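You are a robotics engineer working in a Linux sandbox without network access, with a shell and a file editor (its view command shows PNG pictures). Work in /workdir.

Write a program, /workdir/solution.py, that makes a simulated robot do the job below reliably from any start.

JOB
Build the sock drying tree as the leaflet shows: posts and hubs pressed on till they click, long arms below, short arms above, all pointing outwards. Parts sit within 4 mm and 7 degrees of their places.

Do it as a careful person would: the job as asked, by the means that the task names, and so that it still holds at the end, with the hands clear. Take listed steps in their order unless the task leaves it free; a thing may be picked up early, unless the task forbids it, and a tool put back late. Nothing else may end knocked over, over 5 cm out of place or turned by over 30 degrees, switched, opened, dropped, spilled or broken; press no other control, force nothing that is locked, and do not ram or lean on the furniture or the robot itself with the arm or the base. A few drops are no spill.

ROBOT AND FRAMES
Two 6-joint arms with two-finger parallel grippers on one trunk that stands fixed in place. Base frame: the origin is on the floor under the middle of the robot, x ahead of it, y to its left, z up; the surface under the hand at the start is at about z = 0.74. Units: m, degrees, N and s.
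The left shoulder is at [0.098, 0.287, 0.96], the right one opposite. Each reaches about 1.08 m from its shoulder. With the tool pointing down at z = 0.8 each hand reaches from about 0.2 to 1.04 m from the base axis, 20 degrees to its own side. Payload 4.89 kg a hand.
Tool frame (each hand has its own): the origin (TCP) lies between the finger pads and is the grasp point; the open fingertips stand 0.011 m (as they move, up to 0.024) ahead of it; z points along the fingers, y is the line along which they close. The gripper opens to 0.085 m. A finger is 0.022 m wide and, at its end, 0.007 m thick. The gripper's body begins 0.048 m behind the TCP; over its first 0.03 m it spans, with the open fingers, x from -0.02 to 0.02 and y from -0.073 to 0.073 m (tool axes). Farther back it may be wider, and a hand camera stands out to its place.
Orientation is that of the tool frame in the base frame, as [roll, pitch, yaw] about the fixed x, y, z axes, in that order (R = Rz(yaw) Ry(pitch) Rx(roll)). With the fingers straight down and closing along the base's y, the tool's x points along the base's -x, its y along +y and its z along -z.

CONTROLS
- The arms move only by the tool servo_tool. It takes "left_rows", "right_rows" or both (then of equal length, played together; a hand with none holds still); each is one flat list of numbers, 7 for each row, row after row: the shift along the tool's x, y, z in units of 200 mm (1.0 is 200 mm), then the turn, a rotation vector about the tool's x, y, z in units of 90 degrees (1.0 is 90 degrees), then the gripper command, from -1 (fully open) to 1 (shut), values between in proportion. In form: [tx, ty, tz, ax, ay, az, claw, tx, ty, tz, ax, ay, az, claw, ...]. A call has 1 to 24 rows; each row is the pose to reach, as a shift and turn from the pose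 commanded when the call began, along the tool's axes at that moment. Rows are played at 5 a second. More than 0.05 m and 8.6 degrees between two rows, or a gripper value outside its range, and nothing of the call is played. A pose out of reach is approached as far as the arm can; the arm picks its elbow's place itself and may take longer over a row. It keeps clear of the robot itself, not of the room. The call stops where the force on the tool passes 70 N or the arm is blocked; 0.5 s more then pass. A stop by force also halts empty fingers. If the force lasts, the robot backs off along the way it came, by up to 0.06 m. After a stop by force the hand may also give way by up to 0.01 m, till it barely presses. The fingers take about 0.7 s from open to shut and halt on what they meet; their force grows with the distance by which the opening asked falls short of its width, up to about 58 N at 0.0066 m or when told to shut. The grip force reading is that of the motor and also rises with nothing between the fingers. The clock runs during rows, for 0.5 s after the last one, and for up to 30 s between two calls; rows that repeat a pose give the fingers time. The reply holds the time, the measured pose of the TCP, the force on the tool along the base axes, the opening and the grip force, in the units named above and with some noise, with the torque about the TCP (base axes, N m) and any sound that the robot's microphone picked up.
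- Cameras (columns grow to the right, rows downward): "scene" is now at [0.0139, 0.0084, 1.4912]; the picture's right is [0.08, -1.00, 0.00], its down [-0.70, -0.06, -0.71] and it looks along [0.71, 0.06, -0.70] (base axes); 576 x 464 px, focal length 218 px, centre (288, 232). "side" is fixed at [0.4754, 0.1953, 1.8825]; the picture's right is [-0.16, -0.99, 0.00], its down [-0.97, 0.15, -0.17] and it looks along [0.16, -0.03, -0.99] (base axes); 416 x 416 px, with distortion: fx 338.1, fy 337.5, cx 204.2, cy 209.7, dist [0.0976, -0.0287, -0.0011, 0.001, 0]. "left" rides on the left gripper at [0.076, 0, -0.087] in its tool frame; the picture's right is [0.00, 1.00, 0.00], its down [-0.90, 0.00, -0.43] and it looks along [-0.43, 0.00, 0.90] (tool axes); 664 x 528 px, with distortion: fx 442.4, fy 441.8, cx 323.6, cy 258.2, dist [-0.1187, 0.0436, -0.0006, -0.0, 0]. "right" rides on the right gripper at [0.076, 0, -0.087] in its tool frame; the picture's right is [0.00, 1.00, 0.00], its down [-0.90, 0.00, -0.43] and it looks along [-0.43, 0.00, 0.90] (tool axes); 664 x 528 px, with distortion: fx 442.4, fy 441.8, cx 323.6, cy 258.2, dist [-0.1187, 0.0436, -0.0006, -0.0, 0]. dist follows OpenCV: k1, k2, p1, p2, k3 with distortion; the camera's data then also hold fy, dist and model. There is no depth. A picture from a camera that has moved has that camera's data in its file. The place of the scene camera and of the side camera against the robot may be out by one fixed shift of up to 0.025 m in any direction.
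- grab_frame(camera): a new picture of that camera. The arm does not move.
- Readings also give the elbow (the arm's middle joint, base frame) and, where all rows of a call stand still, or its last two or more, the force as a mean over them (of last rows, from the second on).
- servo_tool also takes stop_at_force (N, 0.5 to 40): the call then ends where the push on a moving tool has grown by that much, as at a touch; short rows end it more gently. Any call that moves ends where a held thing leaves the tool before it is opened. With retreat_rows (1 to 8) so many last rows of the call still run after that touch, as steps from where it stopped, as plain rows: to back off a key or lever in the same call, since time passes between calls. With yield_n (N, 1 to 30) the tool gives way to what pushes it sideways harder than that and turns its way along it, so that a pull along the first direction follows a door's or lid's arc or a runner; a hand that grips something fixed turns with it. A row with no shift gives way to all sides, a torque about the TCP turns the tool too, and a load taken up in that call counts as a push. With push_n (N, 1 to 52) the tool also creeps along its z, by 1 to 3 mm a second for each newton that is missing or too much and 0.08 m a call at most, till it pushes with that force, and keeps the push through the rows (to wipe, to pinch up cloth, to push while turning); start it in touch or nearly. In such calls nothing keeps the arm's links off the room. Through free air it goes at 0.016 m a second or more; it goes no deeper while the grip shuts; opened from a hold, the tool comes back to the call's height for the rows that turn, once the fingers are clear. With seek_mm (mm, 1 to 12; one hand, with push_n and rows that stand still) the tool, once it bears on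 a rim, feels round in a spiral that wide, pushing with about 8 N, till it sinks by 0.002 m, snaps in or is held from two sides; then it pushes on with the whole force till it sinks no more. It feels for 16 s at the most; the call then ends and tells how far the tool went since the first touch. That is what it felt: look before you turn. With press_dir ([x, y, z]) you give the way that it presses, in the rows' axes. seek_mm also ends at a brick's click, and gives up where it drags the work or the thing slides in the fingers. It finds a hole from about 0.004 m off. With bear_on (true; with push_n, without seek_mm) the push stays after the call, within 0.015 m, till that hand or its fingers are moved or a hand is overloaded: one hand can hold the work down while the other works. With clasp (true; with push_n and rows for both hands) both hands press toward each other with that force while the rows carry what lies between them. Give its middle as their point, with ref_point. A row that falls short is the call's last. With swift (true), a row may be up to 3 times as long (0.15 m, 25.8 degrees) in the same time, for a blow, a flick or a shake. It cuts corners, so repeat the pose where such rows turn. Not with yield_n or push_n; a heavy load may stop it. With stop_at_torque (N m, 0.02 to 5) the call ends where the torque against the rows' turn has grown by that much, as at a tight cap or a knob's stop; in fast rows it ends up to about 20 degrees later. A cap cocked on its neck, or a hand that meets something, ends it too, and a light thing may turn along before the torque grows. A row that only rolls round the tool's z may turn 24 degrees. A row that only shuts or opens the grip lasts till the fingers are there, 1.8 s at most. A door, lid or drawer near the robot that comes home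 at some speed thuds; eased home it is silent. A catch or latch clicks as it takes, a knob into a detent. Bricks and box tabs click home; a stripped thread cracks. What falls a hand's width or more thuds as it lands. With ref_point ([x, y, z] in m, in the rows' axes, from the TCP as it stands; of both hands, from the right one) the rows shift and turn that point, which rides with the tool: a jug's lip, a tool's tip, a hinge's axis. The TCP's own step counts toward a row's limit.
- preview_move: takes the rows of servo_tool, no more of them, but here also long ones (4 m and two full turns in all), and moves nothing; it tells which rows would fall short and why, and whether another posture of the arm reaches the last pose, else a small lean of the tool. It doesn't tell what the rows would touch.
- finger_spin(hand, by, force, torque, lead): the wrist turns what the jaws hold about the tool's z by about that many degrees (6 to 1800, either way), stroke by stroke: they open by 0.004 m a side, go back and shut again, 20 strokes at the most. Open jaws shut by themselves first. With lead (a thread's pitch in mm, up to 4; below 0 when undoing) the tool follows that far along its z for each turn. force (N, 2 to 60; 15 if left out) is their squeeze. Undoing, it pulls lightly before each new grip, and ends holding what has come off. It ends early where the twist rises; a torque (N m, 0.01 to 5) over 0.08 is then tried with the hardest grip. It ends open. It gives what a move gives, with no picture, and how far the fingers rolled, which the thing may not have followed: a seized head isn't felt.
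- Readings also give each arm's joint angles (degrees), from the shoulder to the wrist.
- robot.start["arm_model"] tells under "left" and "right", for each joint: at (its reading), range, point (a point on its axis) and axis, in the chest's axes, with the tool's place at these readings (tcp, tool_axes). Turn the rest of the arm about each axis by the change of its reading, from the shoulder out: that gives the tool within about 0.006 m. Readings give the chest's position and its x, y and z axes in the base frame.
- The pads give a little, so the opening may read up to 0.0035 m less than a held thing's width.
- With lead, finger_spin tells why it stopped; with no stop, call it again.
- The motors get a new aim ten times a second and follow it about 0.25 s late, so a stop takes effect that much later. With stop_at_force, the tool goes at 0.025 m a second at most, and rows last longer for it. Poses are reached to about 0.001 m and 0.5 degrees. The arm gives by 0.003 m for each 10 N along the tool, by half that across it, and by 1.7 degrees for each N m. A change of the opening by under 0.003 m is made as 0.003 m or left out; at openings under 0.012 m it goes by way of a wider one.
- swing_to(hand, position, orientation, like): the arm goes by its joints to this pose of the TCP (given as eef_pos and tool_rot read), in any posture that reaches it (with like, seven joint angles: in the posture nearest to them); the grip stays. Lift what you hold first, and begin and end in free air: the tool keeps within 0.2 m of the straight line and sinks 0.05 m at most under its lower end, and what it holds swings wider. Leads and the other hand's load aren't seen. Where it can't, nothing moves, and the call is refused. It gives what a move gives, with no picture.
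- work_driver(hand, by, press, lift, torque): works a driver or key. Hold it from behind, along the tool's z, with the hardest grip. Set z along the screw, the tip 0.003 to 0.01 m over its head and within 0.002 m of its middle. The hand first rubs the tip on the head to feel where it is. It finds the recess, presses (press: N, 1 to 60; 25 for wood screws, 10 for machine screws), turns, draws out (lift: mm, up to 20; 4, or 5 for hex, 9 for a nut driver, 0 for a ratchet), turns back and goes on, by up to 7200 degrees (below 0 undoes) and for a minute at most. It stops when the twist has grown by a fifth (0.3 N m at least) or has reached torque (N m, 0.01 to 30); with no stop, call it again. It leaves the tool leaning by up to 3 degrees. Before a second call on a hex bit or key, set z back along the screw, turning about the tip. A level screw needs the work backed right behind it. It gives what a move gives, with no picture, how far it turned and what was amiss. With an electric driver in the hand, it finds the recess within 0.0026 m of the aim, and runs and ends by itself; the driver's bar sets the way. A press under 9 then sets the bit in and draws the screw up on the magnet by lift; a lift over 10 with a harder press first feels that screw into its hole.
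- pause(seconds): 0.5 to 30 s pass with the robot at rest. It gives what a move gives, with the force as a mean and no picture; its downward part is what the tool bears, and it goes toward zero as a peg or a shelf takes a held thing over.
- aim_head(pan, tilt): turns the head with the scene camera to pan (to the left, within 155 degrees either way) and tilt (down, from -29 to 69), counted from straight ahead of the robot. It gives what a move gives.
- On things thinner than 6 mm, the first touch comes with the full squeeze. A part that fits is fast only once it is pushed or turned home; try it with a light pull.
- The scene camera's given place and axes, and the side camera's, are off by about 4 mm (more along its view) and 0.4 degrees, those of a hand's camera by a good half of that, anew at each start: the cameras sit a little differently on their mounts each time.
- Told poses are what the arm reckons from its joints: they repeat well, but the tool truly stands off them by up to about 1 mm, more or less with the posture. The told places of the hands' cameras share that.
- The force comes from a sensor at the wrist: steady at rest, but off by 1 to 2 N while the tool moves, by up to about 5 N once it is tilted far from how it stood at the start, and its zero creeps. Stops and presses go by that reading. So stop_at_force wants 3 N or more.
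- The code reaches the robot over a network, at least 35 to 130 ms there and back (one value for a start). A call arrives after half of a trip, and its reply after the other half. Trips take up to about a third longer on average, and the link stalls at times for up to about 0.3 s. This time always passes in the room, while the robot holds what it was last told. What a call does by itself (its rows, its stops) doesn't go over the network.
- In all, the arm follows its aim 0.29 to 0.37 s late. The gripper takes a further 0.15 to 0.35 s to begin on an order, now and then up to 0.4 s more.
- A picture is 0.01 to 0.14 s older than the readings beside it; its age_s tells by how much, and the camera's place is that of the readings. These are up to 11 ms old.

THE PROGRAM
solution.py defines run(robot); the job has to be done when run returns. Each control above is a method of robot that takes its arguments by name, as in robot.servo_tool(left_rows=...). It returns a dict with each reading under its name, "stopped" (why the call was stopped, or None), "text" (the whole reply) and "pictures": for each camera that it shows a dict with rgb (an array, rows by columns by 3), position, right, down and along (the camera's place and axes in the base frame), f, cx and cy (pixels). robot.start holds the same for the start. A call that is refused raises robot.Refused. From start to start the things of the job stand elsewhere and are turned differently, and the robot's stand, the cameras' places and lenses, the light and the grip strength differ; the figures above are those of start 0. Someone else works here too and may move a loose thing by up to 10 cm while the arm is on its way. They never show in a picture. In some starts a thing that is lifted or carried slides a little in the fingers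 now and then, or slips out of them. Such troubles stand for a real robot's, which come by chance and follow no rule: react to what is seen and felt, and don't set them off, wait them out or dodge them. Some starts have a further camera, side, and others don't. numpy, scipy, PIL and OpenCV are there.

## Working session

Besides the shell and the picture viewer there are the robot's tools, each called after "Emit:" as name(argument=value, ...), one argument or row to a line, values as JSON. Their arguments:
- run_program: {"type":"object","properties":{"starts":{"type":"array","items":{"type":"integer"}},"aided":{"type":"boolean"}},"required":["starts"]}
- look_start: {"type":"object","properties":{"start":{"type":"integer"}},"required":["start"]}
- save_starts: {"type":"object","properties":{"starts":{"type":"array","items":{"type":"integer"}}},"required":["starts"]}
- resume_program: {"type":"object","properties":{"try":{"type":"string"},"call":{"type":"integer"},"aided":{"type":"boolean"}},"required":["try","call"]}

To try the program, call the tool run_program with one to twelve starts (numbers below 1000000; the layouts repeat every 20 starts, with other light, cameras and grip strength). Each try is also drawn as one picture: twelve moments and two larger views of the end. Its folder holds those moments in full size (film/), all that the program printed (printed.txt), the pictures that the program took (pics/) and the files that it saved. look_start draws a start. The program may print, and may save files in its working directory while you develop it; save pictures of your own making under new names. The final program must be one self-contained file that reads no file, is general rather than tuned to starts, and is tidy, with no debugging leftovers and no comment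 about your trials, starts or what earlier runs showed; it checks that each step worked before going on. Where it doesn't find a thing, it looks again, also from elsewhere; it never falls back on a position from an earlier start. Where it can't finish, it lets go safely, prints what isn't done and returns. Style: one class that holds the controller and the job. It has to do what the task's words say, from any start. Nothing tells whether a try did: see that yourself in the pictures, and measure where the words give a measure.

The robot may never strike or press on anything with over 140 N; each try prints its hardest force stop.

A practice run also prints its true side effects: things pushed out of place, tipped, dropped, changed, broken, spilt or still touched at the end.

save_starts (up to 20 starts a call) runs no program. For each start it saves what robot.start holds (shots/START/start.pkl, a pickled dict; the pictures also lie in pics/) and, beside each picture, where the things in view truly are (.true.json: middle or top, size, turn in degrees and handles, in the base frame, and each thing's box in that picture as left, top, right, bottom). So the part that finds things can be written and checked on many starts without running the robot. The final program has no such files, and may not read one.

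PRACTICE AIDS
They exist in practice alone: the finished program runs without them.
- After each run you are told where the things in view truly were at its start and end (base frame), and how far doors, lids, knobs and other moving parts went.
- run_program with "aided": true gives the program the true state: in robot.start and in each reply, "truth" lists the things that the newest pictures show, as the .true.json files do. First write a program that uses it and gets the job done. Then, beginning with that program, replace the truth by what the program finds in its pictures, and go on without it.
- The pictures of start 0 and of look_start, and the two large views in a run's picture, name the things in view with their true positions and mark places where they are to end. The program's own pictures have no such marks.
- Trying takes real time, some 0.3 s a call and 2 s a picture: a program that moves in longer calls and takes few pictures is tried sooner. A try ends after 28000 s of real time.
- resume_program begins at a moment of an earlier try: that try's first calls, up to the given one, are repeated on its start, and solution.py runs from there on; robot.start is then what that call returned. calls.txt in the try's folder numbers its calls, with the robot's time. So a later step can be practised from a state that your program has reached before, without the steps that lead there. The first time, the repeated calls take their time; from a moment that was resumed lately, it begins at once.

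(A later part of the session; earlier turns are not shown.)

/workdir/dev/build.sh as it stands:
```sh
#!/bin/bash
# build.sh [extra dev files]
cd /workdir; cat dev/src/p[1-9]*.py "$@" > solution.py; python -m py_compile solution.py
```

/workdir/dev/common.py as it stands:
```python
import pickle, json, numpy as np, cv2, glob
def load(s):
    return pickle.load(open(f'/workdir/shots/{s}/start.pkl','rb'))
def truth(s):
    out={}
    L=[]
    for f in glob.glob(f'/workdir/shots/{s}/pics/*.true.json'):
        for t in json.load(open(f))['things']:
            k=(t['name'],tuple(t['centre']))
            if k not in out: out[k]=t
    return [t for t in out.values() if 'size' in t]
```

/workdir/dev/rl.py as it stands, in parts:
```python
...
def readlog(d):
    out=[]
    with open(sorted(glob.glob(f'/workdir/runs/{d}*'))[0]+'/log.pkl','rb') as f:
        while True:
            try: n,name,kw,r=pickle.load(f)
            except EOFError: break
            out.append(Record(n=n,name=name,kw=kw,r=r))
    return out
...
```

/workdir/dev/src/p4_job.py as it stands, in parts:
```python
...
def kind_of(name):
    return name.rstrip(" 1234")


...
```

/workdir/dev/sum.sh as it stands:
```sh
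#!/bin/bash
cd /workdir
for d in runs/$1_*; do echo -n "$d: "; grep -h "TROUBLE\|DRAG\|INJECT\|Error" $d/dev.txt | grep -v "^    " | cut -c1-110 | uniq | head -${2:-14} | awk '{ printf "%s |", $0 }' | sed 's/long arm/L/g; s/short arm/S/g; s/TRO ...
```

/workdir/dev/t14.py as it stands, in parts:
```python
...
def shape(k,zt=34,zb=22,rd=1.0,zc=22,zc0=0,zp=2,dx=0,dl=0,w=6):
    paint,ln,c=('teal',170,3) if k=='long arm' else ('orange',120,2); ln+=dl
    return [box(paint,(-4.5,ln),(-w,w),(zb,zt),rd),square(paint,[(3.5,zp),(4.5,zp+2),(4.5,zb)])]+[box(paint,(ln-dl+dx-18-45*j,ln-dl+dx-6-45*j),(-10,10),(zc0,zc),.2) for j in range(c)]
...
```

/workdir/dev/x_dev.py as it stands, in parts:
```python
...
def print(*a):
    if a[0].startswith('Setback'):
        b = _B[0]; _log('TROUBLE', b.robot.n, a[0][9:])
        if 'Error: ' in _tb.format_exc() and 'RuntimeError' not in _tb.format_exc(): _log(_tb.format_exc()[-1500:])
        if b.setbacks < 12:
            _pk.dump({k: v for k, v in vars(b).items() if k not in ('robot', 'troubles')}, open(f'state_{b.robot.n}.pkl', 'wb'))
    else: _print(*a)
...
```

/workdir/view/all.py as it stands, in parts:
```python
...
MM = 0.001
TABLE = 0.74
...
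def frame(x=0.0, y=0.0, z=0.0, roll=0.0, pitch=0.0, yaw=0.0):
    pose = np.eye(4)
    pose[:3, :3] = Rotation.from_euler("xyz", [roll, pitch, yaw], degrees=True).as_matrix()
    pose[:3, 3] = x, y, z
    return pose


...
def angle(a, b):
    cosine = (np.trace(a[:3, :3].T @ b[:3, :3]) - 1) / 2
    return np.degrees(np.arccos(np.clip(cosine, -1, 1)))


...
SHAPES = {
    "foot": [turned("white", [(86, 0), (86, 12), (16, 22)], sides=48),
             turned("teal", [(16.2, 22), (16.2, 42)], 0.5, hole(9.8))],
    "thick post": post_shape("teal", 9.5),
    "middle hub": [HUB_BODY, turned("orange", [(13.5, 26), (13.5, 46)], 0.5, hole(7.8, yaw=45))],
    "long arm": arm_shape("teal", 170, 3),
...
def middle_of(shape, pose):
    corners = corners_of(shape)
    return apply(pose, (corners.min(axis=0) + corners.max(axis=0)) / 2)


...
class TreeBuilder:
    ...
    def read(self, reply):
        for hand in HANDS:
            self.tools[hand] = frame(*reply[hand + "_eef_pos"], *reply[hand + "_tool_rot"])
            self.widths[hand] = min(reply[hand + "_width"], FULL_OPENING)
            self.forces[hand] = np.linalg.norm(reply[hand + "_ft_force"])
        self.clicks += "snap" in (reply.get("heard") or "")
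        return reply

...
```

View /workdir/runs/022_start103/film.png

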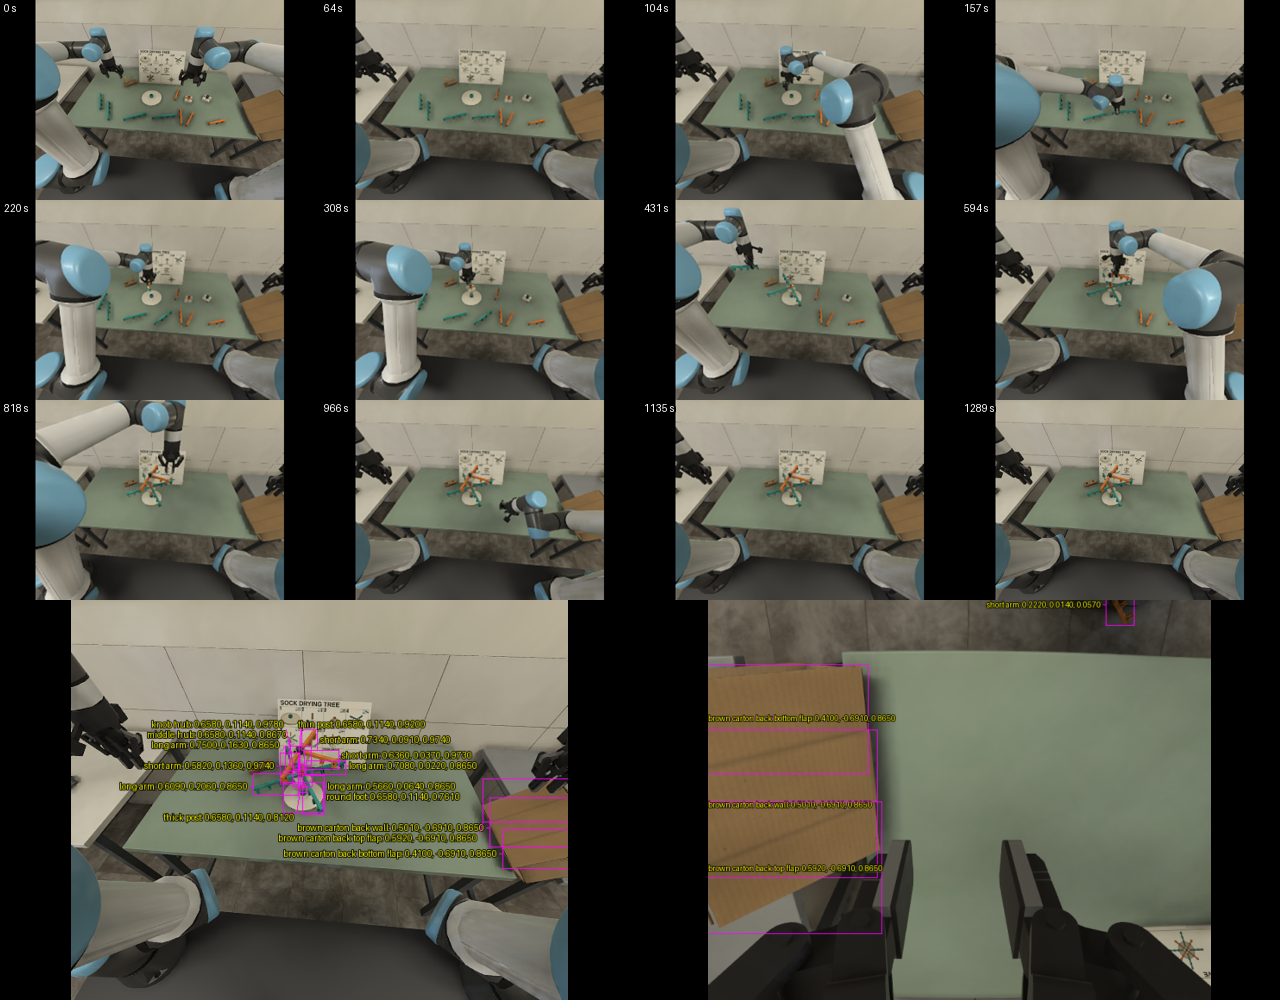

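View /workdir/runs/022_start106/film.png

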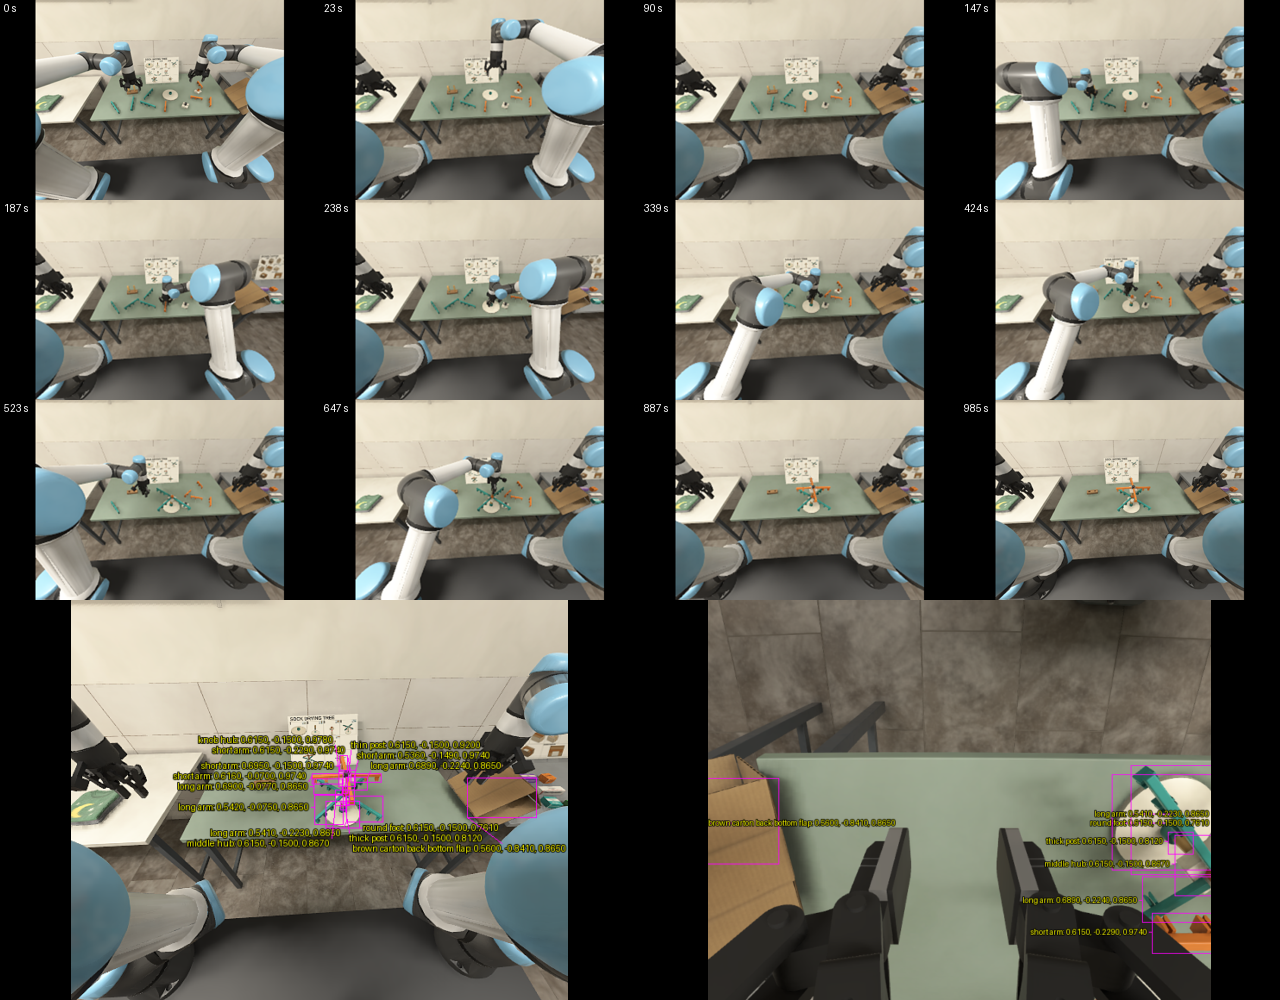

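```bash
cd /workdir; ls runs/022_start103/pics/*.png | sed 's/.*\///' | tr '\n' ' '; echo; grep -c . runs/022_start103/calls.txt; awk '$1>=325 && $1<=362' runs/022_start103/calls.txt | cut -c1-160; cat runs/022_start103/pics/$(ls runs/022_start103/pics | grep json | sed -n 70p) | head -c 900; echo; ls runs/022_start106/pics/*.png | sed 's/.*\///' | tail -16 | tr '\n' ' '; cat dev/zoom.py
```

```text
000_left.png 000_right.png 000_scene.png 000_side.png 004_left.png 006_left.png 009_left.png 011_left.png 015_right.png 018_right.png 020_right.png 023_right.png 029_left.png 031_left.png 035_left.png 038_left.png 044_right.png 046_right.png 050_right.png 053_right.png 059_left.png 061_left.png 068_left.png 075_left.png 078_left.png 080_left.png 087_left.png 094_left.png 097_left.png 100_left.png 107_left.png 109_left.png 121_left.png 123_left.png 130_left.png 132_left.png 143_left.png 145_left.png 152_left.png 154_left.png 162_left.png 165_left.png 167_left.png 175_left.png 178_left.png 185_left.png 189_left.png 191_left.png 197_left.png 199_left.png 207_left.png 214_left.png 216_left.png 226_left.png 228_left.png 236_left.png 238_left.png 241_right.png 246_left.png 248_left.png 255_left.png 257_left.png 268_right.png 270_right.png 278_right.png 280_right.png 293_right.png 295_right.png 302_right.png 304_right.png 312_right.png 316_left.png 318_left.png 326_left.png 328_left.png 341_left.png 344_right.png 346_right.png 354_right.png 356_right.png 364_right.png 369_left.png 371_left.png 385_right.png 387_right.png 389_right.png 392_left.png 394_left.png 397_left.png 399_left.png 401_left.png 403_left.png 405_left.png 408_right.png 410_right.png 412_right.png 414_right.png 417_left.png 420_left.png 422_left.png 424_left.png 426_left.png 429_right.png 431_right.png 433_right.png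 435_right.png 437_right.png 439_right.png 441_right.png 444_right.png 448_left.png 450_left.png 452_left.png 455_left.png 457_left.png 459_left.png 461_left.png 464_right.png 467_right.png 469_right.png 471_right.png 474_left.png 476_left.png 478_left.png 480_left.png 482_left.png 485_right.png 487_right.png 489_right.png 491_right.png 493_right.png 496_right.png 498_right.png 500_right.png 504_left.png 506_left.png 508_left.png 511_left.png 513_left.png 515_left.png 517_left.png 521_right.png 523_right.png 525_right.png 527_right.png 530_left.png 532_left.png 534_left.png 536_left.png 538_left.png 541_right.png 543_right.png 545_right.png 547_right.png 549_right.png 552_right.png 554_right.png 556_right.png 559_left.png 561_left.png 563_left.png 565_left.png 567_left.png 569_left.png 571_left.png 574_right.png 576_right.png 578_right.png 580_right.png 584_left.png 586_left.png 588_left.png 590_left.png 592_left.png 595_right.png 597_right.png 599_right.png 601_right.png 603_right.png 605_right.png 607_right.png 609_right.png 614_left.png 616_left.png 618_left.png 621_left.png 623_left.png 625_left.png 627_left.png 630_right.png 632_right.png 634_right.png 636_right.png 639_left.png 641_left.png 643_left.png 645_left.png 648_left.png 651_right.png 653_right.png 655_right.png 657_right.png 659_right.png 
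606
325 720.4 s servo_tool
326 720.5 s grab_frame
327 722.2 s servo_tool
328 722.3 s grab_frame
329 723.9 s servo_tool
330 726.2 s servo_tool
331 727.9 s servo_tool
332 729.5 s servo_tool
333 732.1 s servo_tool
334 734.2 s servo_tool
335 735.4 s servo_tool
336 737.2 s servo_tool
337 739.7 s servo_tool
338 744.7 s servo_tool
339 746.3 s servo_tool
340 750.5 s servo_tool
341 750.6 s grab_frame
342 753.1 s servo_tool
343 753.2 s grab_frame
344 757.6 s servo_tool
345 757.8 s grab_frame
346 763.5 s servo_tool
347 768.4 s servo_tool
348 768.6 s grab_frame
349 771.0 s servo_tool
350 771.1 s grab_frame
351 775.6 s servo_tool
352 775.7 s grab_frame
353 779.9 s servo_tool
354 780.0 s grab_frame
355 782.4 s servo_tool
356 782.5 s grab_frame
357 785.8 s servo_tool
358 785.9 s grab_frame
359 788.5 s servo_tool
360 788.7 s grab_frame
361 791.5 s servo_tool
362 795.7 s servo_tool
{"position": [0.664, 0.133, 1.1078], "right": [0.96, -0.2801, 0.0035], "down": [-0.2554, -0.8705, 0.4207], "along": [-0.1149, -0.4048, -0.9072], "f": 442.4, "cx": 323.6, "cy": 258.2, "fy": 441.8, "dist": [-0.1187, 0.0436, -0.0006, -0.0, 0], "model": "radial", "age_s": 0.04}
432_right.png 437_left.png 441_right.png 446_left.png 450_right.png 452_right.png 454_right.png 457_right.png 459_right.png 461_right.png 464_right.png 470_right.png 472_right.png 479_right.png 482_left.png 485_right.png import cv2,numpy as np,sys
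def crop(path,x0,y0,x1,y1,k):
    im=cv2.imread(path)[y0:y1,x0:x1]
    return cv2.resize(im,None,fx=k,fy=k,interpolation=cv2.INTER_CUBIC)
def tile(ims,n):
    h=max(i.shape[0] for i in ims); w=max(i.shape[1] for i in ims)
    ims=[cv2.copyMakeBorder(i,0,h-i.shape[0],0,w-i.shape[1],0) for i in ims]
    while len(ims)%n: ims.append(np.zeros_like(ims[0]))
    return np.vstack([np.hstack(ims[i:i+n]) for i in range(0,len(ims),n)])
```

```bash
cd /workdir; dev/build.sh dev/wrap.py dev/x_dev.py; tail -5 solution.py; cat dev/t30.py; cat dev/t8.py; cat dev/drop.py | head -40
```

```text
def run(robot):
    b = Dev(_Proxy(robot)); _B[:] = [b]; t = _time.time(); err = ''
    try: b.work()
    except Exception as e: err = repr(e); _log(_tb.format_exc()[-1500:])
    _print('real', round(_time.time() - t), 'sim', b.robot.t, 'setbacks', b.setbacks, err)
from rl import *
L=readlog(sys.argv[1])
for e in L[int(sys.argv[2]):int(sys.argv[3])+1]:
    r=e.r
    if e.name!='servo_tool': print(e.n,e.name); continue
    h='left' if 'left_rows' in e.kw else 'right'
    T=frame(*r[h+'_eef_pos'],*r[h+'_tool_rot'])
    print(e.n,h,len(e.kw[h+'_rows'])//7,ps(T).round(1),r[h+'_joint angles'],np.round(r[h+'_ft_force'],0),'slack %.3f'%arm_posture(h,T[None])[1][0],(r['stopped'] or '')[:60], re.sub(r'\n.*','',r['text'],flags=re.S)[:150] if len(sys.argv)>4 else '')
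from rl import *
import sys
ims=[]
for a in sys.argv[1:]:
    d,n=a.split(':'); L=readlog(d); p=dec(L[int(n)].r)['pictures']; im=list(p.values())[0]['rgb'][:,:,::-1].copy()
    cv2.putText(im,a,(5,20),0,0.6,(0,0,255),2); ims.append(im)
cols=2 if len(ims)<=4 else 3
while len(ims)%cols: ims.append(ims[0]*0)
im=np.vstack([np.hstack(ims[i:i+cols]) for i in range(0,len(ims),cols)])
cv2.imwrite('../view/a.png',fitto(im,1400,1100))
from dry import *
from scipy.optimize import minimize
def dropped(b,kind,frm,rng):
    foot=b.poses['foot']; P=np.concatenate([bd.edges[::2,0] for bd in SHAPES[kind]]); R=rests(kind)
    com=np.average([bd.middle for bd in SHAPES[kind]],axis=0,weights=[bd.half.prod() for bd in SHAPES[kind]])
    while True:
        t=rng.uniform() if rng.random()<.5 else rng.uniform(.75,1)
        xy=frm[:2]*(1-t)+foot[:2,3]*t+rng.normal(0,.06,2)
        w=np.array({4:[1,3,3,1.5],6:[3,1.5,1.5,1,1,2]}[len(R)] if 'post' not in kind else [0,1,1,0],float)
        pose=frame(*xy,TABLE,yaw=rng.uniform(0,360))@R[rng.choice(len(R),p=w/w.sum())]
        def clear(p):
            q=apply(p,P); r=np.linalg.norm(q[:,:2]-foot[:2,3],axis=1)
            return q[:,2]-TABLE-np.minimum(np.clip((.087-r)*6,0,None),.012+(.086-r)/7).clip(0)
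        lean=clear(pose).min()<-1e-4
        if lean:
            c=apply(pose,com); f=lambda v:frame(*c)@frame(z=v[0]*.001,roll=v[1],pitch=v[2])@frame(*-c)@pose
            r=minimize(lambda v:v[0],[25,0,0],constraints=dict(type='ineq',fun=lambda v:clear(f(v))*1000),method='SLSQP',bounds=[(-5,40),(-25,25),(-25,25)])
            pose=f(r.x)
            if clear(pose).min()<-5e-4: continue
        balls=as_balls(apply(pose,P))
        if gaps(balls,b.bodies('foot')+placed(SHAPES['foot'][1:],foot)).min()>0.001 and map_value(b.table_edge,balls).min()>0: return pose,lean
def trial(i):
    rng=np.random.default_rng(i); k=i%20; snaps=pickle.load(open(f'mid/{k}.pkl','rb'))
    b=Dry.__new__(Dry); vars(b).update(pickle.loads(snaps[rng.integers(len(snaps))])); b.robot=Record(n=0,Refused=Refused); b.trace=''; b.drags=b.knocks=0
    b.picks={name: np.zeros((2, len(GRASPS[kind].costs))) for kind in GRASPS for name in names_of(kind)}
    c=b.calibrated; b.calibrated={}; b.map_table(); b.calibrated=c; (h,ld),=b.loads.items(); kind=kind_of(ld.name); b.loads={}; b.openings[h]=b.widths[h]=.03
    pose,lean=dropped(b,kind,b.tools[h][:3,3],rng); b.poses[ld.name]=pose
    b.aims[h]=b.tools[h]=HOMES[h]
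    return b,ld.name,lean
if __name__=='__main__':
  for i in eval(sys.argv[1]):
    b,name,lean=trial(i); kind=kind_of(name); pose=b.poses[name]; LOG.clear(); t=time.time(); n=len(b.tree); b.setbacks=MOST_SETBACKS-6; err=''
    try:
        while name not in b.tree: b.attempt(b.add_part,kind)
    except RuntimeError as e: err='FAILED '+str(e)
    tr=Counter(str(a[2]) for a in LOG if a[0]=='TROUBLE')
    print(i,name,n,'lean' if lean else '',ps(pose).round(0).tolist(),f'r={distance(frame(*middle_of(SHAPES[kind],pose)),b.poses["foot"]):.2f} {time.time()-t:.0f}s',b.trace,err,dict(tr) or '',flush=True)
```

Emit:
run_program(
  starts=[103,106],
  aided=true,
)

```text
start 103: the program ran to its end; ended at 754 s after 353 calls; force stops 0; side effects: none; picture: runs/023_start103/film.png
truly, at the start (base frame, m): round foot middle [0.657, 0.114, 0.761], turned -152.0 degrees; long arm middle [0.468, -0.002, 0.757], turned -78.0 degrees; long arm middle [0.452, 0.213, 0.757], turned -68.0 degrees; long arm middle [0.492, 0.436, 0.757], turned 19.0 degrees; long arm middle [0.575, 0.536, 0.757], turned -157.0 degrees; short arm middle [0.462, -0.195, 0.757], turned -27.0 degrees; short arm middle [0.452, -0.39, 0.757], turned -72.0 degrees; short arm middle [0.704, -0.106, 0.757], turned -16.0 degrees; short arm middle [0.479, -0.131, 0.757], turned 1.0 degrees; thick post middle [0.803, 0.371, 0.79], turned -56.0 degrees; middle hub middle [0.658, -0.202, 0.763], turned 168.0 degrees; thin post middle [0.839, 0.317, 0.79], turned -101.0 degrees; knob hub middle [0.679, -0.359, 0.766], turned -81.0 degrees; post holder middle [0.821, 0.344, 0.752], turned -56.0 degrees
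truly, at the end (base frame, m): round foot middle [0.658, 0.114, 0.761], turned -152.0 degrees; long arm middle [0.609, 0.206, 0.865], turned 118.0 degrees; long arm middle [0.706, 0.022, 0.865], turned -62.0 degrees; long arm middle [0.75, 0.163, 0.865], turned 28.0 degrees; long arm middle [0.565, 0.065, 0.865], turned -152.0 degrees; short arm middle [0.635, 0.038, 0.974], turned -107.0 degrees; short arm middle [0.681, 0.19, 0.974], turned 73.0 degrees; short arm middle [0.582, 0.137, 0.974], turned 163.0 degrees; short arm middle [0.734, 0.091, 0.974], turned -17.0 degrees; thick post middle [0.658, 0.114, 0.812], turned 28.0 degrees; middle hub middle [0.658, 0.114, 0.867], turned 118.0 degrees; thin post middle [0.658, 0.114, 0.92], turned 28.0 degrees; knob hub middle [0.658, 0.114, 0.978], turned -62.0 degrees; brown carton back bottom flap middle [0.41, -0.691, 0.865], turned to 0.1 degrees (shut 90.0, open 0.0); brown carton back wall middle [0.501, -0.691, 0.865], turned to 90.0 degrees (shut 90.0, open 0.0); brown carton back top flap middle [0.592, -0.691, 0.865], turned to 0.2 degrees (shut 90.0, open 0.0)
truly, parts that move: brown carton back bottom flap turns from 90 (shut) to 0 (open) degrees: 0.1 at the start, 0.1 to 0.1 on the way, 0.1 at the end; brown carton back wall turns from 90 (shut) to 0 (open) degrees: 90 at the start, 90 to 90 on the way, 90 at the end; brown carton back top flap turns from 90 (shut) to 0 (open) degrees: 0.2 at the start, 0.2 to 0.2 on the way, 0.2 at the end; brown carton left top flap turns from 90 (shut) to 0 (open) degrees: 0.7 at the start, 0.7 to 0.7 on the way, 0.7 at the end; brown carton left bottom flap turns from 90 (shut) to 0 (open) degrees: 1.2 at the start, 1.2 to 1.2 on the way, 1.2 at the end
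The sock drying tree is built.
real 671 sim 754.0 setbacks 1

start 106: the program ran to its end; ended at 899 s after 399 calls; force stops 0; side effects: none; picture: runs/023_start106/film.png
truly, at the start (base frame, m): round foot middle [0.781, -0.164, 0.761], turned -85.0 degrees; long arm middle [0.643, 0.082, 0.757], turned 62.0 degrees; long arm middle [0.667, 0.236, 0.757], turned 179.0 degrees; long arm middle [0.801, 0.076, 0.757], turned -31.0 degrees; long arm middle [0.625, 0.4, 0.757], turned 37.0 degrees; short arm middle [0.609, -0.093, 0.757], turned 171.0 degrees; short arm middle [0.706, -0.433, 0.757], turned 71.0 degrees; short arm middle [0.643, -0.559, 0.757], turned -23.0 degrees; short arm middle [0.929, -0.548, 0.757], turned 8.0 degrees; thick post middle [0.845, 0.294, 0.79], turned -83.0 degrees; middle hub middle [0.81, -0.486, 0.763], turned 30.0 degrees; thin post middle [0.853, 0.231, 0.79], turned -128.0 degrees; knob hub middle [0.61, -0.292, 0.766], turned 104.0 degrees; post holder middle [0.849, 0.263, 0.752], turned -83.0 degrees
truly, at the end (base frame, m): round foot middle [0.615, -0.15, 0.761], turned -45.0 degrees; long arm middle [0.689, -0.223, 0.865], turned -45.0 degrees; long arm middle [0.541, -0.076, 0.865], turned 135.0 degrees; long arm middle [0.542, -0.224, 0.865], turned -135.0 degrees; long arm middle [0.689, -0.076, 0.865], turned 45.0 degrees; short arm middle [0.616, -0.07, 0.974], turned 90.0 degrees; short arm middle [0.615, -0.229, 0.974], turned -90.0 degrees; short arm middle [0.695, -0.15, 0.974], turned 0.0 degrees; short arm middle [0.536, -0.149, 0.974], turned 180.0 degrees; thick post middle [0.615, -0.15, 0.812], turned 45.0 degrees; middle hub middle [0.615, -0.15, 0.867], turned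 45.0 degrees; thin post middle [0.615, -0.15, 0.92], turned 46.0 degrees; knob hub middle [0.615, -0.15, 0.978], turned 135.0 degrees; brown carton back bottom flap middle [0.56, -0.841, 0.865], turned to 0.1 degrees (shut 90.0, open 0.0)
truly, parts that move: brown carton back bottom flap turns from 90 (shut) to 0 (open) degrees: 0.1 at the start, 0.1 to 0.1 on the way, 0.1 at the end; brown carton back top flap turns from 90 (shut) to 0 (open) degrees: 0.2 at the start, 0.2 to 0.2 on the way, 0.2 at the end; brown carton back wall turns from 90 (shut) to 0 (open) degrees: 90 at the start, 90 to 90 on the way, 90 at the end; brown carton left bottom flap turns from 90 (shut) to 0 (open) degrees: 1.2 at the start, 1.2 to 1.2 on the way, 1.2 at the end; brown carton left wall turns from 90 (shut) to 0 (open) degrees: 90 at the start, 90 to 90 on the way, 90 at the end
The sock drying tree is built.
real 782 sim 899.0 setbacks 1
```

```bash
cd /workdir; cat > dev/t45.py <<'EOF'
import cv2,sys,json,glob,numpy as np
d=sys.argv[1]; ims=[]
for n in sys.argv[2:]:
    p=glob.glob(f'/workdir/runs/{d}/pics/{int(n):03d}_*.png')[0]; j=json.load(open(p[:-3]+'json')); im=cv2.imread(p)
    R=np.array([j['right'],j['down'],j['along']]).T
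    C=np.array([[0,1,0],[-.9,0,-.43],[-.43,0,.9]]).T; T=R@C.T; tcp=np.array(j['position'])-T@[.076,0,-.087]
    print(p.split('/')[-1],'tcp',tcp.round(3),'x',T[:,0].round(2),'z',T[:,2].round(2))
    cv2.putText(im,p.split('/')[-1],(5,25),0,0.9,(0,0,255),2); ims.append(im)
c=3
while len(ims)%c: ims.append(ims[0]*0)
im=np.vstack([np.hstack(ims[i:i+c]) for i in range(0,len(ims),c)]); k=1400/im.shape[1]
cv2.imwrite('/workdir/view/a.png',cv2.resize(im,None,fx=k,fy=k,interpolation=cv2.INTER_AREA))
EOF
python dev/t45.py 022_start103 364 369 371 385 387 389; cp view/a.png view/b.png; awk '$1>=312 && $1<=345' runs/022_start103/calls.txt | tr '\n' ';'; echo; python dev/t45.py 022_start106 437 441 446 450 452 454 457 459 461 464 470 472; dev/sum.sh 023 10; grep sits runs/023_start106/dev.txt | tail -20
```

```text
364_right.png tcp [0.606 0.129 1.034] x [ 0.96 -0.28  0.02] z [ 0.02 -0.01 -1.  ]
369_left.png tcp [ 0.441 -0.182  0.848] x [-0.89  0.45  0.01] z [-0.01  0.   -1.  ]
371_left.png tcp [ 0.439 -0.183  0.814] x [-0.89  0.45 -0.  ] z [ 0.  0. -1.]
385_right.png tcp [ 0.435 -0.136  0.911] x [-0.87  0.42 -0.25] z [ 0.4   0.3  -0.86]
387_right.png tcp [ 0.418 -0.14   0.935] x [-0.61  0.79 -0.  ] z [ 0.39  0.3  -0.86]
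389_right.png tcp [ 0.52  -0.088  1.231] x [-0.61  0.79  0.  ] z [ 0.  0. -1.]
312 689.5 s grab_frame;313 692.0 s servo_tool;314 692.1 s grab_frame;315 694.1 s servo_tool;316 697.8 s servo_tool;317 699.9 s servo_tool;318 701.9 s servo_tool;319 703.5 s servo_tool;320 704.6 s servo_tool;321 704.7 s grab_frame;322 708.9 s servo_tool;323 713.2 s servo_tool;324 716.6 s servo_tool;325 720.4 s servo_tool;326 720.5 s grab_frame;327 722.2 s servo_tool;328 722.3 s grab_frame;329 723.9 s servo_tool;330 726.2 s servo_tool;331 727.9 s servo_tool;332 729.5 s servo_tool;333 732.1 s servo_tool;334 734.2 s servo_tool;335 735.4 s servo_tool;336 737.2 s servo_tool;337 739.7 s servo_tool;338 744.7 s servo_tool;339 746.3 s servo_tool;340 750.5 s servo_tool;341 750.6 s grab_frame;342 753.1 s servo_tool;343 753.2 s grab_frame;344 757.6 s servo_tool;345 757.8 s grab_frame;
437_left.png tcp [ 0.616 -0.149  1.119] x [0.27 0.96 0.  ] z [ 0.  0. -1.]
441_right.png tcp [ 0.613 -0.153  1.124] x [-0.56 -0.83 -0.  ] z [ 0.  0. -1.]
446_left.png tcp [ 0.608 -0.191  1.042] x [ 0.29  0.95 -0.  ] z [ 0. -0. -1.]
450_right.png tcp [ 0.619 -0.186  1.048] x [-0.4   0.91 -0.  ] z [-0. -0. -1.]
452_right.png tcp [ 0.536 -0.068  0.964] x [-0.58  0.81 -0.  ] z [ 0. -0. -1.]
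454_right.png tcp [ 0.547 -0.085  1.013] x [-0.58  0.81 -0.  ] z [ 0. -0. -1.]
457_right.png tcp [ 0.514 -0.259  0.937] x [0.54 0.72 0.44] z [ 0.47  0.17 -0.86]
459_right.png tcp [ 0.606 -0.238  1.12 ] x [0.65 0.75 0.  ] z [ 0.  0. -1.]
461_right.png tcp [ 0.615 -0.205  1.067] x [0.01 1.   0.03] z [-0.01  0.03 -1.  ]
464_right.png tcp [ 0.615 -0.205  1.03 ] x [0.01 1.   0.01] z [ 0.01  0.01 -1.  ]
470_right.png tcp [ 0.614 -0.225  1.031] x [0.01 1.   0.  ] z [ 0.01  0.   -1.  ]
472_right.png tcp [ 0.615 -0.203  1.02 ] x [0.01 1.   0.  ] z [-0.  0. -1.]
runs/023_start103: T 279 S NW. |
runs/023_start106: T 45 L NW. |
  [245] sits long arm 3 [-0.1, 0.1, 0.6, -0.6, 1.5, 0.2] sc 0.90 f 0.90 v 0.90
  [245] sits long arm 2 [-0.8, 0.1, 2.4, 0.0, 2.1, 0.7] sc 0.86 f 0.91 v 1.00
  [245] sits long arm 1 [-0.9, -0.6, 3.6, -1.3, 2.3, 0.8] sc 0.89 f 0.83 v 1.00
  [245] sits long arm 4 [-0.3, 0.5, 1.1, 0.2, 1.4, 0.6] sc 0.90 f 0.93 v 0.90
  [248] sits long arm 1 [-1.2, 0.8, 5.6, -1.4, 2.8, 1.0] sc 0.87 f 0.73 v 0.98
  [251] sits long arm 1 [-0.8, 0.3, -0.3, -0.1, 3.3, 0.4] sc 0.88 f 0.76 v 0.98
  [392] sits long arm 3 [1.1, 0.1, -1.5, -0.4, 1.4, 0.7] sc 0.85 f 0.93 v 0.55
  [392] sits long arm 2 [-1.1, -0.1, 2.7, -0.5, 1.8, 1.0] sc 0.85 f 0.81 v 0.87
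  [392] sits long arm 1 [-1.4, -0.3, 3.6, -0.9, 1.8, 1.0] sc 0.89 f 0.80 v 0.93
  [392] sits long arm 4 [-0.4, 0.9, -0.7, -0.0, 0.4, 0.8] sc 0.86 f 0.90 v 0.45
  [392] sits short arm 4 [-0.3, 0.4, 0.9, -0.0, 2.0, 0.3] sc 0.84 f 0.85 v 1.00
  [392] sits short arm 1 [0.7, 0.1, 4.4, 0.2, 1.9, 0.4] sc 0.85 f 0.80 v 0.62
  [392] sits short arm 2 [-1.1, 0.1, 4.8, 0.0, 2.9, 0.3] sc 0.85 f 0.89 v 0.81
  [392] sits short arm 3 [-0.5, -0.2, 1.2, 0.2, 1.8, 0.3] sc 0.90 f 0.84 v 1.00
  [395] sits long arm 1 [-1.5, 0.2, 3.6, -0.8, 1.7, 0.7] sc 0.84 f 0.77 v 0.76
  [395] sits short arm 1 [-1.4, 0.2, 3.7, -0.3, 1.8, 0.1] sc 0.86 f 0.95 v 0.59
  [395] sits short arm 2 [-0.6, 0.3, 3.3, 0.9, 2.3, -0.0] sc 0.84 f 0.92 v 0.68
  [398] sits long arm 1 [0.3, 0.2, -1.2, 0.1, 1.2, 0.7] sc 0.89 f 0.91 v 0.69
  [398] sits short arm 1 [-0.6, -0.0, 2.2, -0.3, 1.3, 0.0] sc 0.86 f 0.85 v 0.79
  [398] sits short arm 2 [-0.1, 0.4, 0.9, 0.6, 1.0, -0.4] sc 0.87 f 0.92 v 0.43
```

View /workdir/view/b.png

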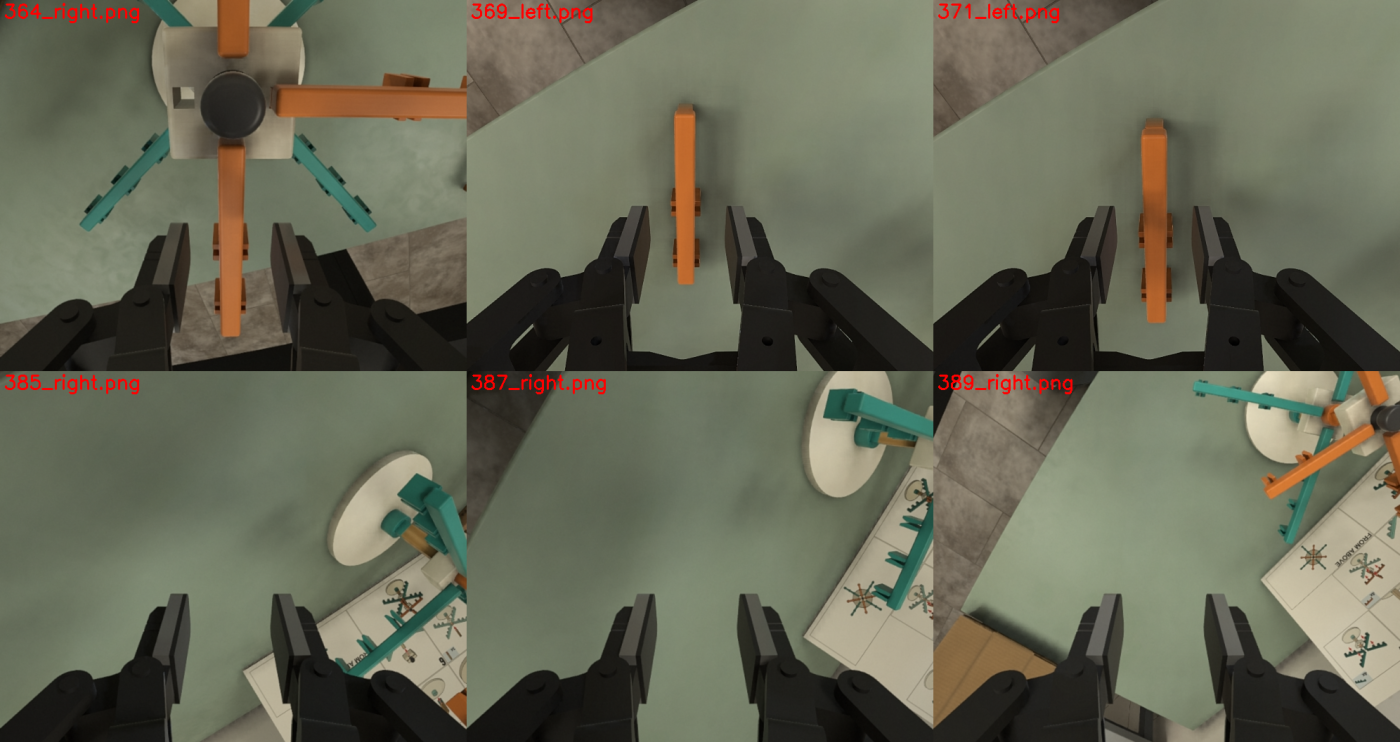

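View /workdir/view/a.png

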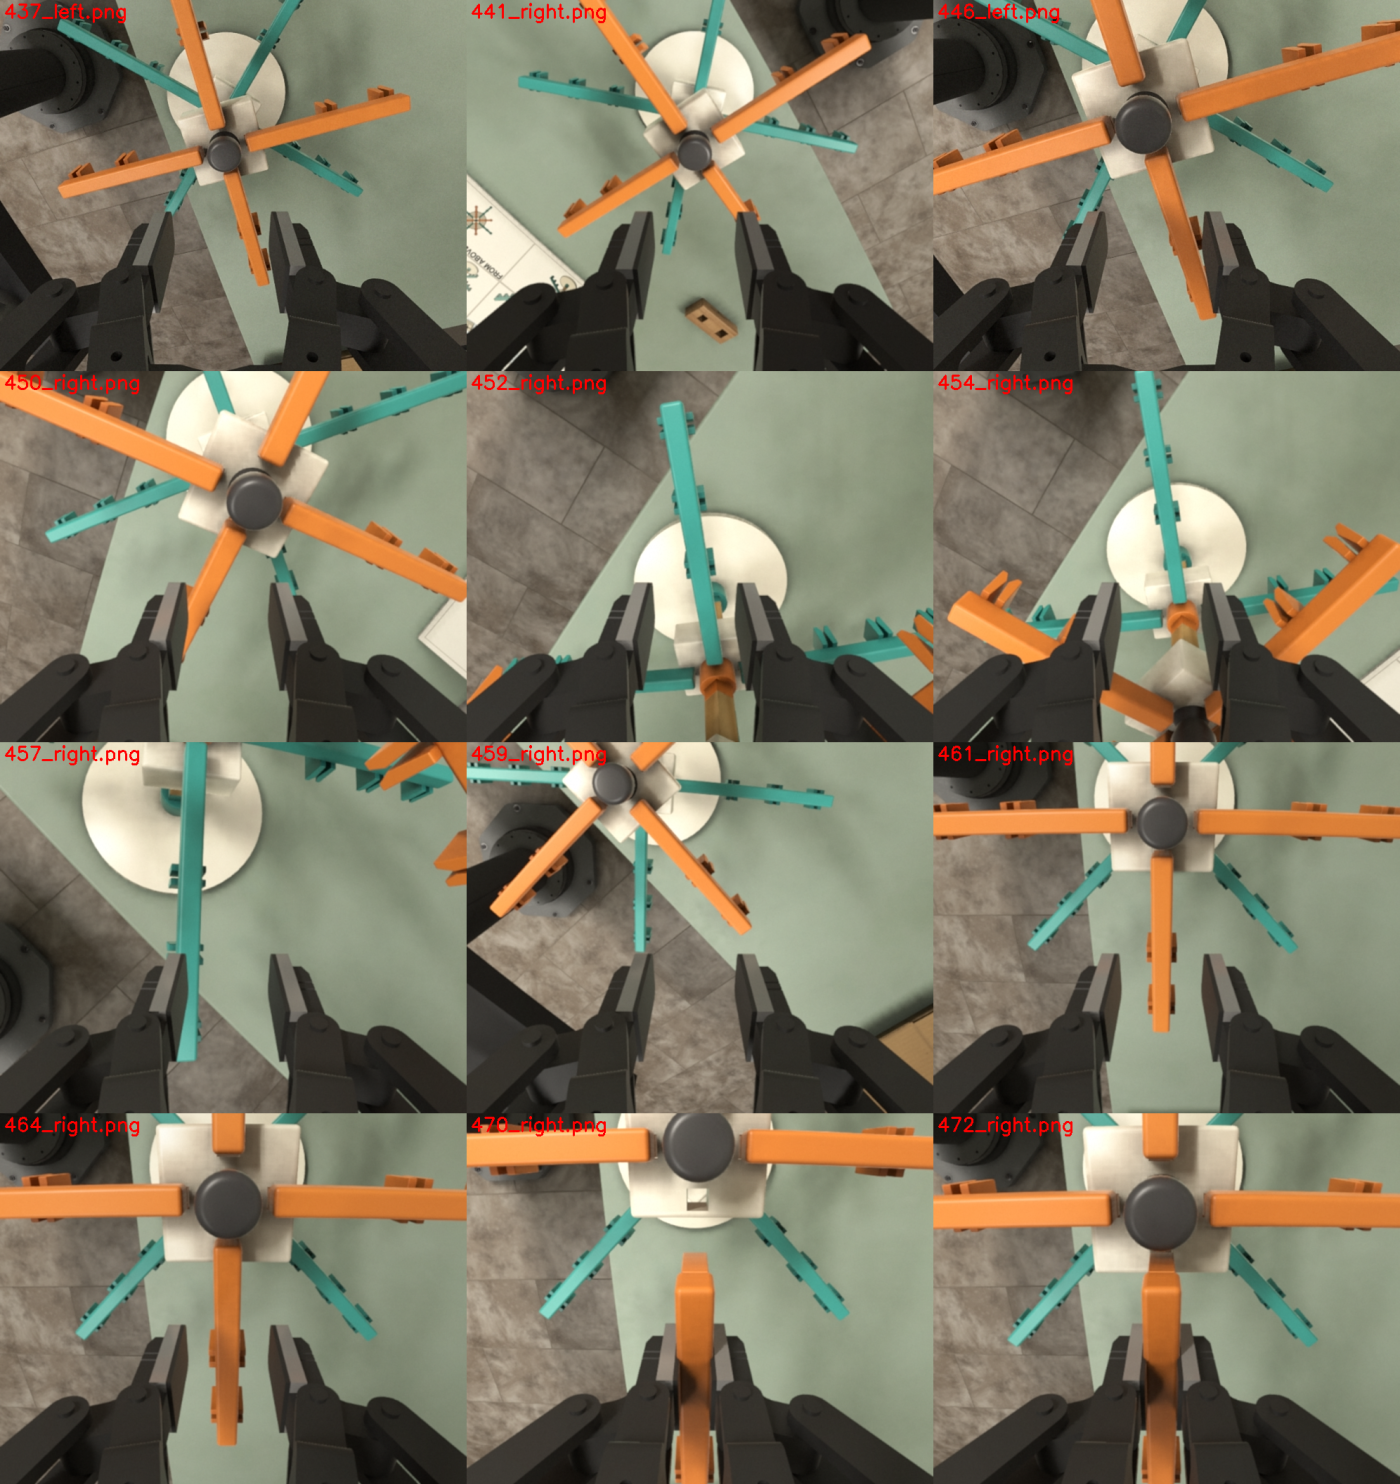

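```bash
cd /workdir/dev; cat > t46.py <<'EOF'
# statistics of the inspection fits: height error at the peg and at the middle
from rl import *
rows=[]
for f in sorted(glob.glob('/workdir/runs/0[12]*/dev.txt')):
    for l in open(f):
        m=re.match(r'\s*\[(\d+)\] sits ([a-z ]+) \d \[([^\]]*)\] sc (\S+) f (\S+) v (\S+)',l)
        if m:
            v=eval(m[3]); p=frame(*np.array(v[:3])*MM,*v[3:]); k=m[2]
            d=(middle_of(SHAPES[k],p)-middle_of(SHAPES[k],np.eye(4)))*1000
            good=float(m[4])>.5 and float(m[5])>.45 and float(m[6])>.1
            rows.append((k=='long arm',good,v[2],np.hypot(*v[:2]),d[2],np.hypot(*d[:2]),angle(p,np.eye(4)),float(m[4]),float(m[5]),float(m[6])))
R=np.array(rows); print(len(R),'not good',(R[:,1]==0).sum())
for k in (1,0):
    G=R[(R[:,0]==k)&(R[:,1]==1)]
    print('long' if k else 'short',len(G)); 
    for j,n in enumerate(['z peg','xy peg','z mid','xy mid','angle','sc','f','v']): print('  ',n,np.percentile(G[:,2+j],[0,1,5,50,95,99,100]).round(2))
print(R[R[:,1]==0].round(2))
EOF
python t46.py | tail -60
cat > t47.py <<'EOF'
# how far dropped parts ended from where they fell
from rl import *
out=[]
for f in sorted(glob.glob('/workdir/runs/0[12]*/dev.txt')):
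    d=f.split('/')[-2]; lines=open(f).read().split('\n')
    tr=[(int(l.split()[1]),l) for l in lines if l.startswith('TROUBLE') and ('left the tool' in l or 'injected' in l)]
    if not tr or not os.path.exists(f[:-7]+'log.pkl'): continue
    L=readlog(d)
    for n,l in tr:
        pk=[m for x in lines if (m:=re.match(r'\[(\d+) t=[\d.]+\] pick (\w+) ([a-z ]+\d?) \d+',x)) and int(m[1])<n]
        if not pk: continue
        h,name=pk[-1][2],pk[-1][3].strip(); r=[e.r for e in L[:n+1] if h+'_eef_pos' in e.r][-1]; p=np.array(r[h+'_eef_pos'])
        ids=[m for x in lines if (m:=re.match(r'\s*\[(\d+)\] identify '+name+r' \[([^\]]*)\]',x)) and int(m[1])>n]
        if not ids: print(d,n,name,p,'never found'); continue
        v=eval(ids[0][2]); c=middle_of(SHAPES[kind_of(name)],frame(*np.array(v[:3])*MM,*v[3:]))
        out.append((p[2]-TABLE,np.linalg.norm((c-p)[:2]),name,d,n,'inj' if 'injected' in l else ''))
for o in sorted(out): print('h %.2f d %.2f'%o[:2],*o[2:])
EOF
timeout 550 python t47.py
```

```text
364 not good 0
long 251
   z peg [-7.4  -4.85 -2.4   0.5   3.55  5.05  6.6 ]
   xy peg [0.   0.1  0.2  0.64 1.85 3.67 4.36]
   z mid [-10.04  -6.8   -4.66  -1.95   1.39   3.3    7.1 ]
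   xy mid [0.03 0.07 0.21 0.81 2.24 3.67 5.08]
   angle [0.52 0.7  1.03 1.81 2.77 3.37 3.77]
   sc [0.77 0.82 0.84 0.88 0.91 0.93 0.93]
   f [0.55 0.57 0.72 0.89 0.96 0.98 0.99]
   v [0.34 0.4  0.5  0.91 1.   1.   1.  ]
short 113
   z peg [-4.7  -4.2  -2.96  0.4   3.34  4.36  4.8 ]
   xy peg [0.1  0.1  0.14 0.54 1.74 2.36 3.01]
   z mid [-5.   -4.68 -3.55 -1.21  1.18  2.4   2.58]
   xy mid [0.05 0.05 0.17 0.57 1.65 2.66 3.28]
   angle [0.47 0.72 0.8  1.66 2.45 2.63 2.92]
   sc [0.7  0.79 0.83 0.87 0.91 0.93 0.94]
   f [0.55 0.57 0.67 0.91 0.96 0.98 0.98]
   v [0.43 0.5  0.62 0.9  1.   1.   1.  ]
[]
020_start14 154 long arm 3 [0.7862 0.0139 0.9346] never found
020_start5 552 short arm 3 [0.6253 0.0588 1.0428] never found
020_start8 136 long arm 2 [ 0.5408 -0.0632  0.9345] never found
h 0.07 d 0.33 knob hub 020_start5 333 
h 0.09 d 0.03 short arm 1 020_start6 482 
h 0.09 d 0.01 knob hub 020_start12 651 
h 0.09 d 0.01 middle hub 020_start0 50 
h 0.09 d 0.04 middle hub 017_start32 49 
h 0.09 d 0.03 short arm 3 021_start2 443 
h 0.09 d 0.02 short arm 3 021_start12 548 
h 0.10 d 0.02 short arm 2 017_start32 87 
h 0.13 d 0.07 short arm 3 021_start2 406 
h 0.15 d 0.04 thick post 021_start12 138 
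h 0.15 d 0.06 knob hub 021_start5 343 
h 0.18 d 0.08 long arm 4 021_start7 204 
h 0.18 d 0.05 long arm 2 020_start10 145 
h 0.19 d 0.21 long arm 1 020_start17 211 inj
h 0.19 d 0.02 long arm 2 021_start14 157 inj
h 0.19 d 0.06 long arm 1 020_start3 125 inj
h 0.19 d 0.05 long arm 3 020_start1 196 inj
h 0.20 d 0.04 long arm 1 021_start7 262 inj
h 0.20 d 0.11 long arm 2 021_start13 260 inj
h 0.22 d 0.06 long arm 2 021_start10 228 
h 0.22 d 0.08 long arm 4 017_start32 229 
h 0.27 d 0.07 thin post 020_start0 281 inj
h 0.29 d 0.38 knob hub 021_start10 412 inj
h 0.29 d 0.67 knob hub 020_start10 284 inj
h 0.29 d 0.20 knob hub 021_start12 323 inj
h 0.29 d 0.38 knob hub 020_start6 328 inj
h 0.29 d 0.05 knob hub 021_start2 254 inj
h 0.29 d 0.86 knob hub 020_start12 303 inj
h 0.29 d 0.24 knob hub 021_start9 253 inj
h 0.29 d 0.38 knob hub 020_start5 292 inj
h 0.29 d 0.04 short arm 3 020_start0 531 
h 0.30 d 0.04 short arm 1 020_start1 350 inj
h 0.30 d 0.20 short arm 1 020_start0 390 inj
h 0.30 d 0.29 short arm 3 020_start17 436 inj
h 0.30 d 0.11 short arm 1 021_start13 452 inj
h 0.30 d 0.07 short arm 3 021_start9 435 inj
h 0.30 d 0.05 short arm 1 021_start14 371 inj
h 0.30 d 0.26 short arm 1 020_start6 441 inj
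h 0.30 d 0.11 short arm 3 021_start2 377 inj
h 0.30 d 0.20 short arm 1 020_start12 762 inj
h 0.30 d 0.18 short arm 3 021_start12 494 inj
h 0.30 d 0.15 short arm 4 021_start5 426 inj
h 0.30 d 0.18 short arm 2 020_start3 366 inj
h 0.30 d 0.33 short arm 4 021_start7 458 inj
h 0.32 d 0.07 long arm 4 020_start6 191 
h 0.33 d 0.15 short arm 2 017_start27 301 
```

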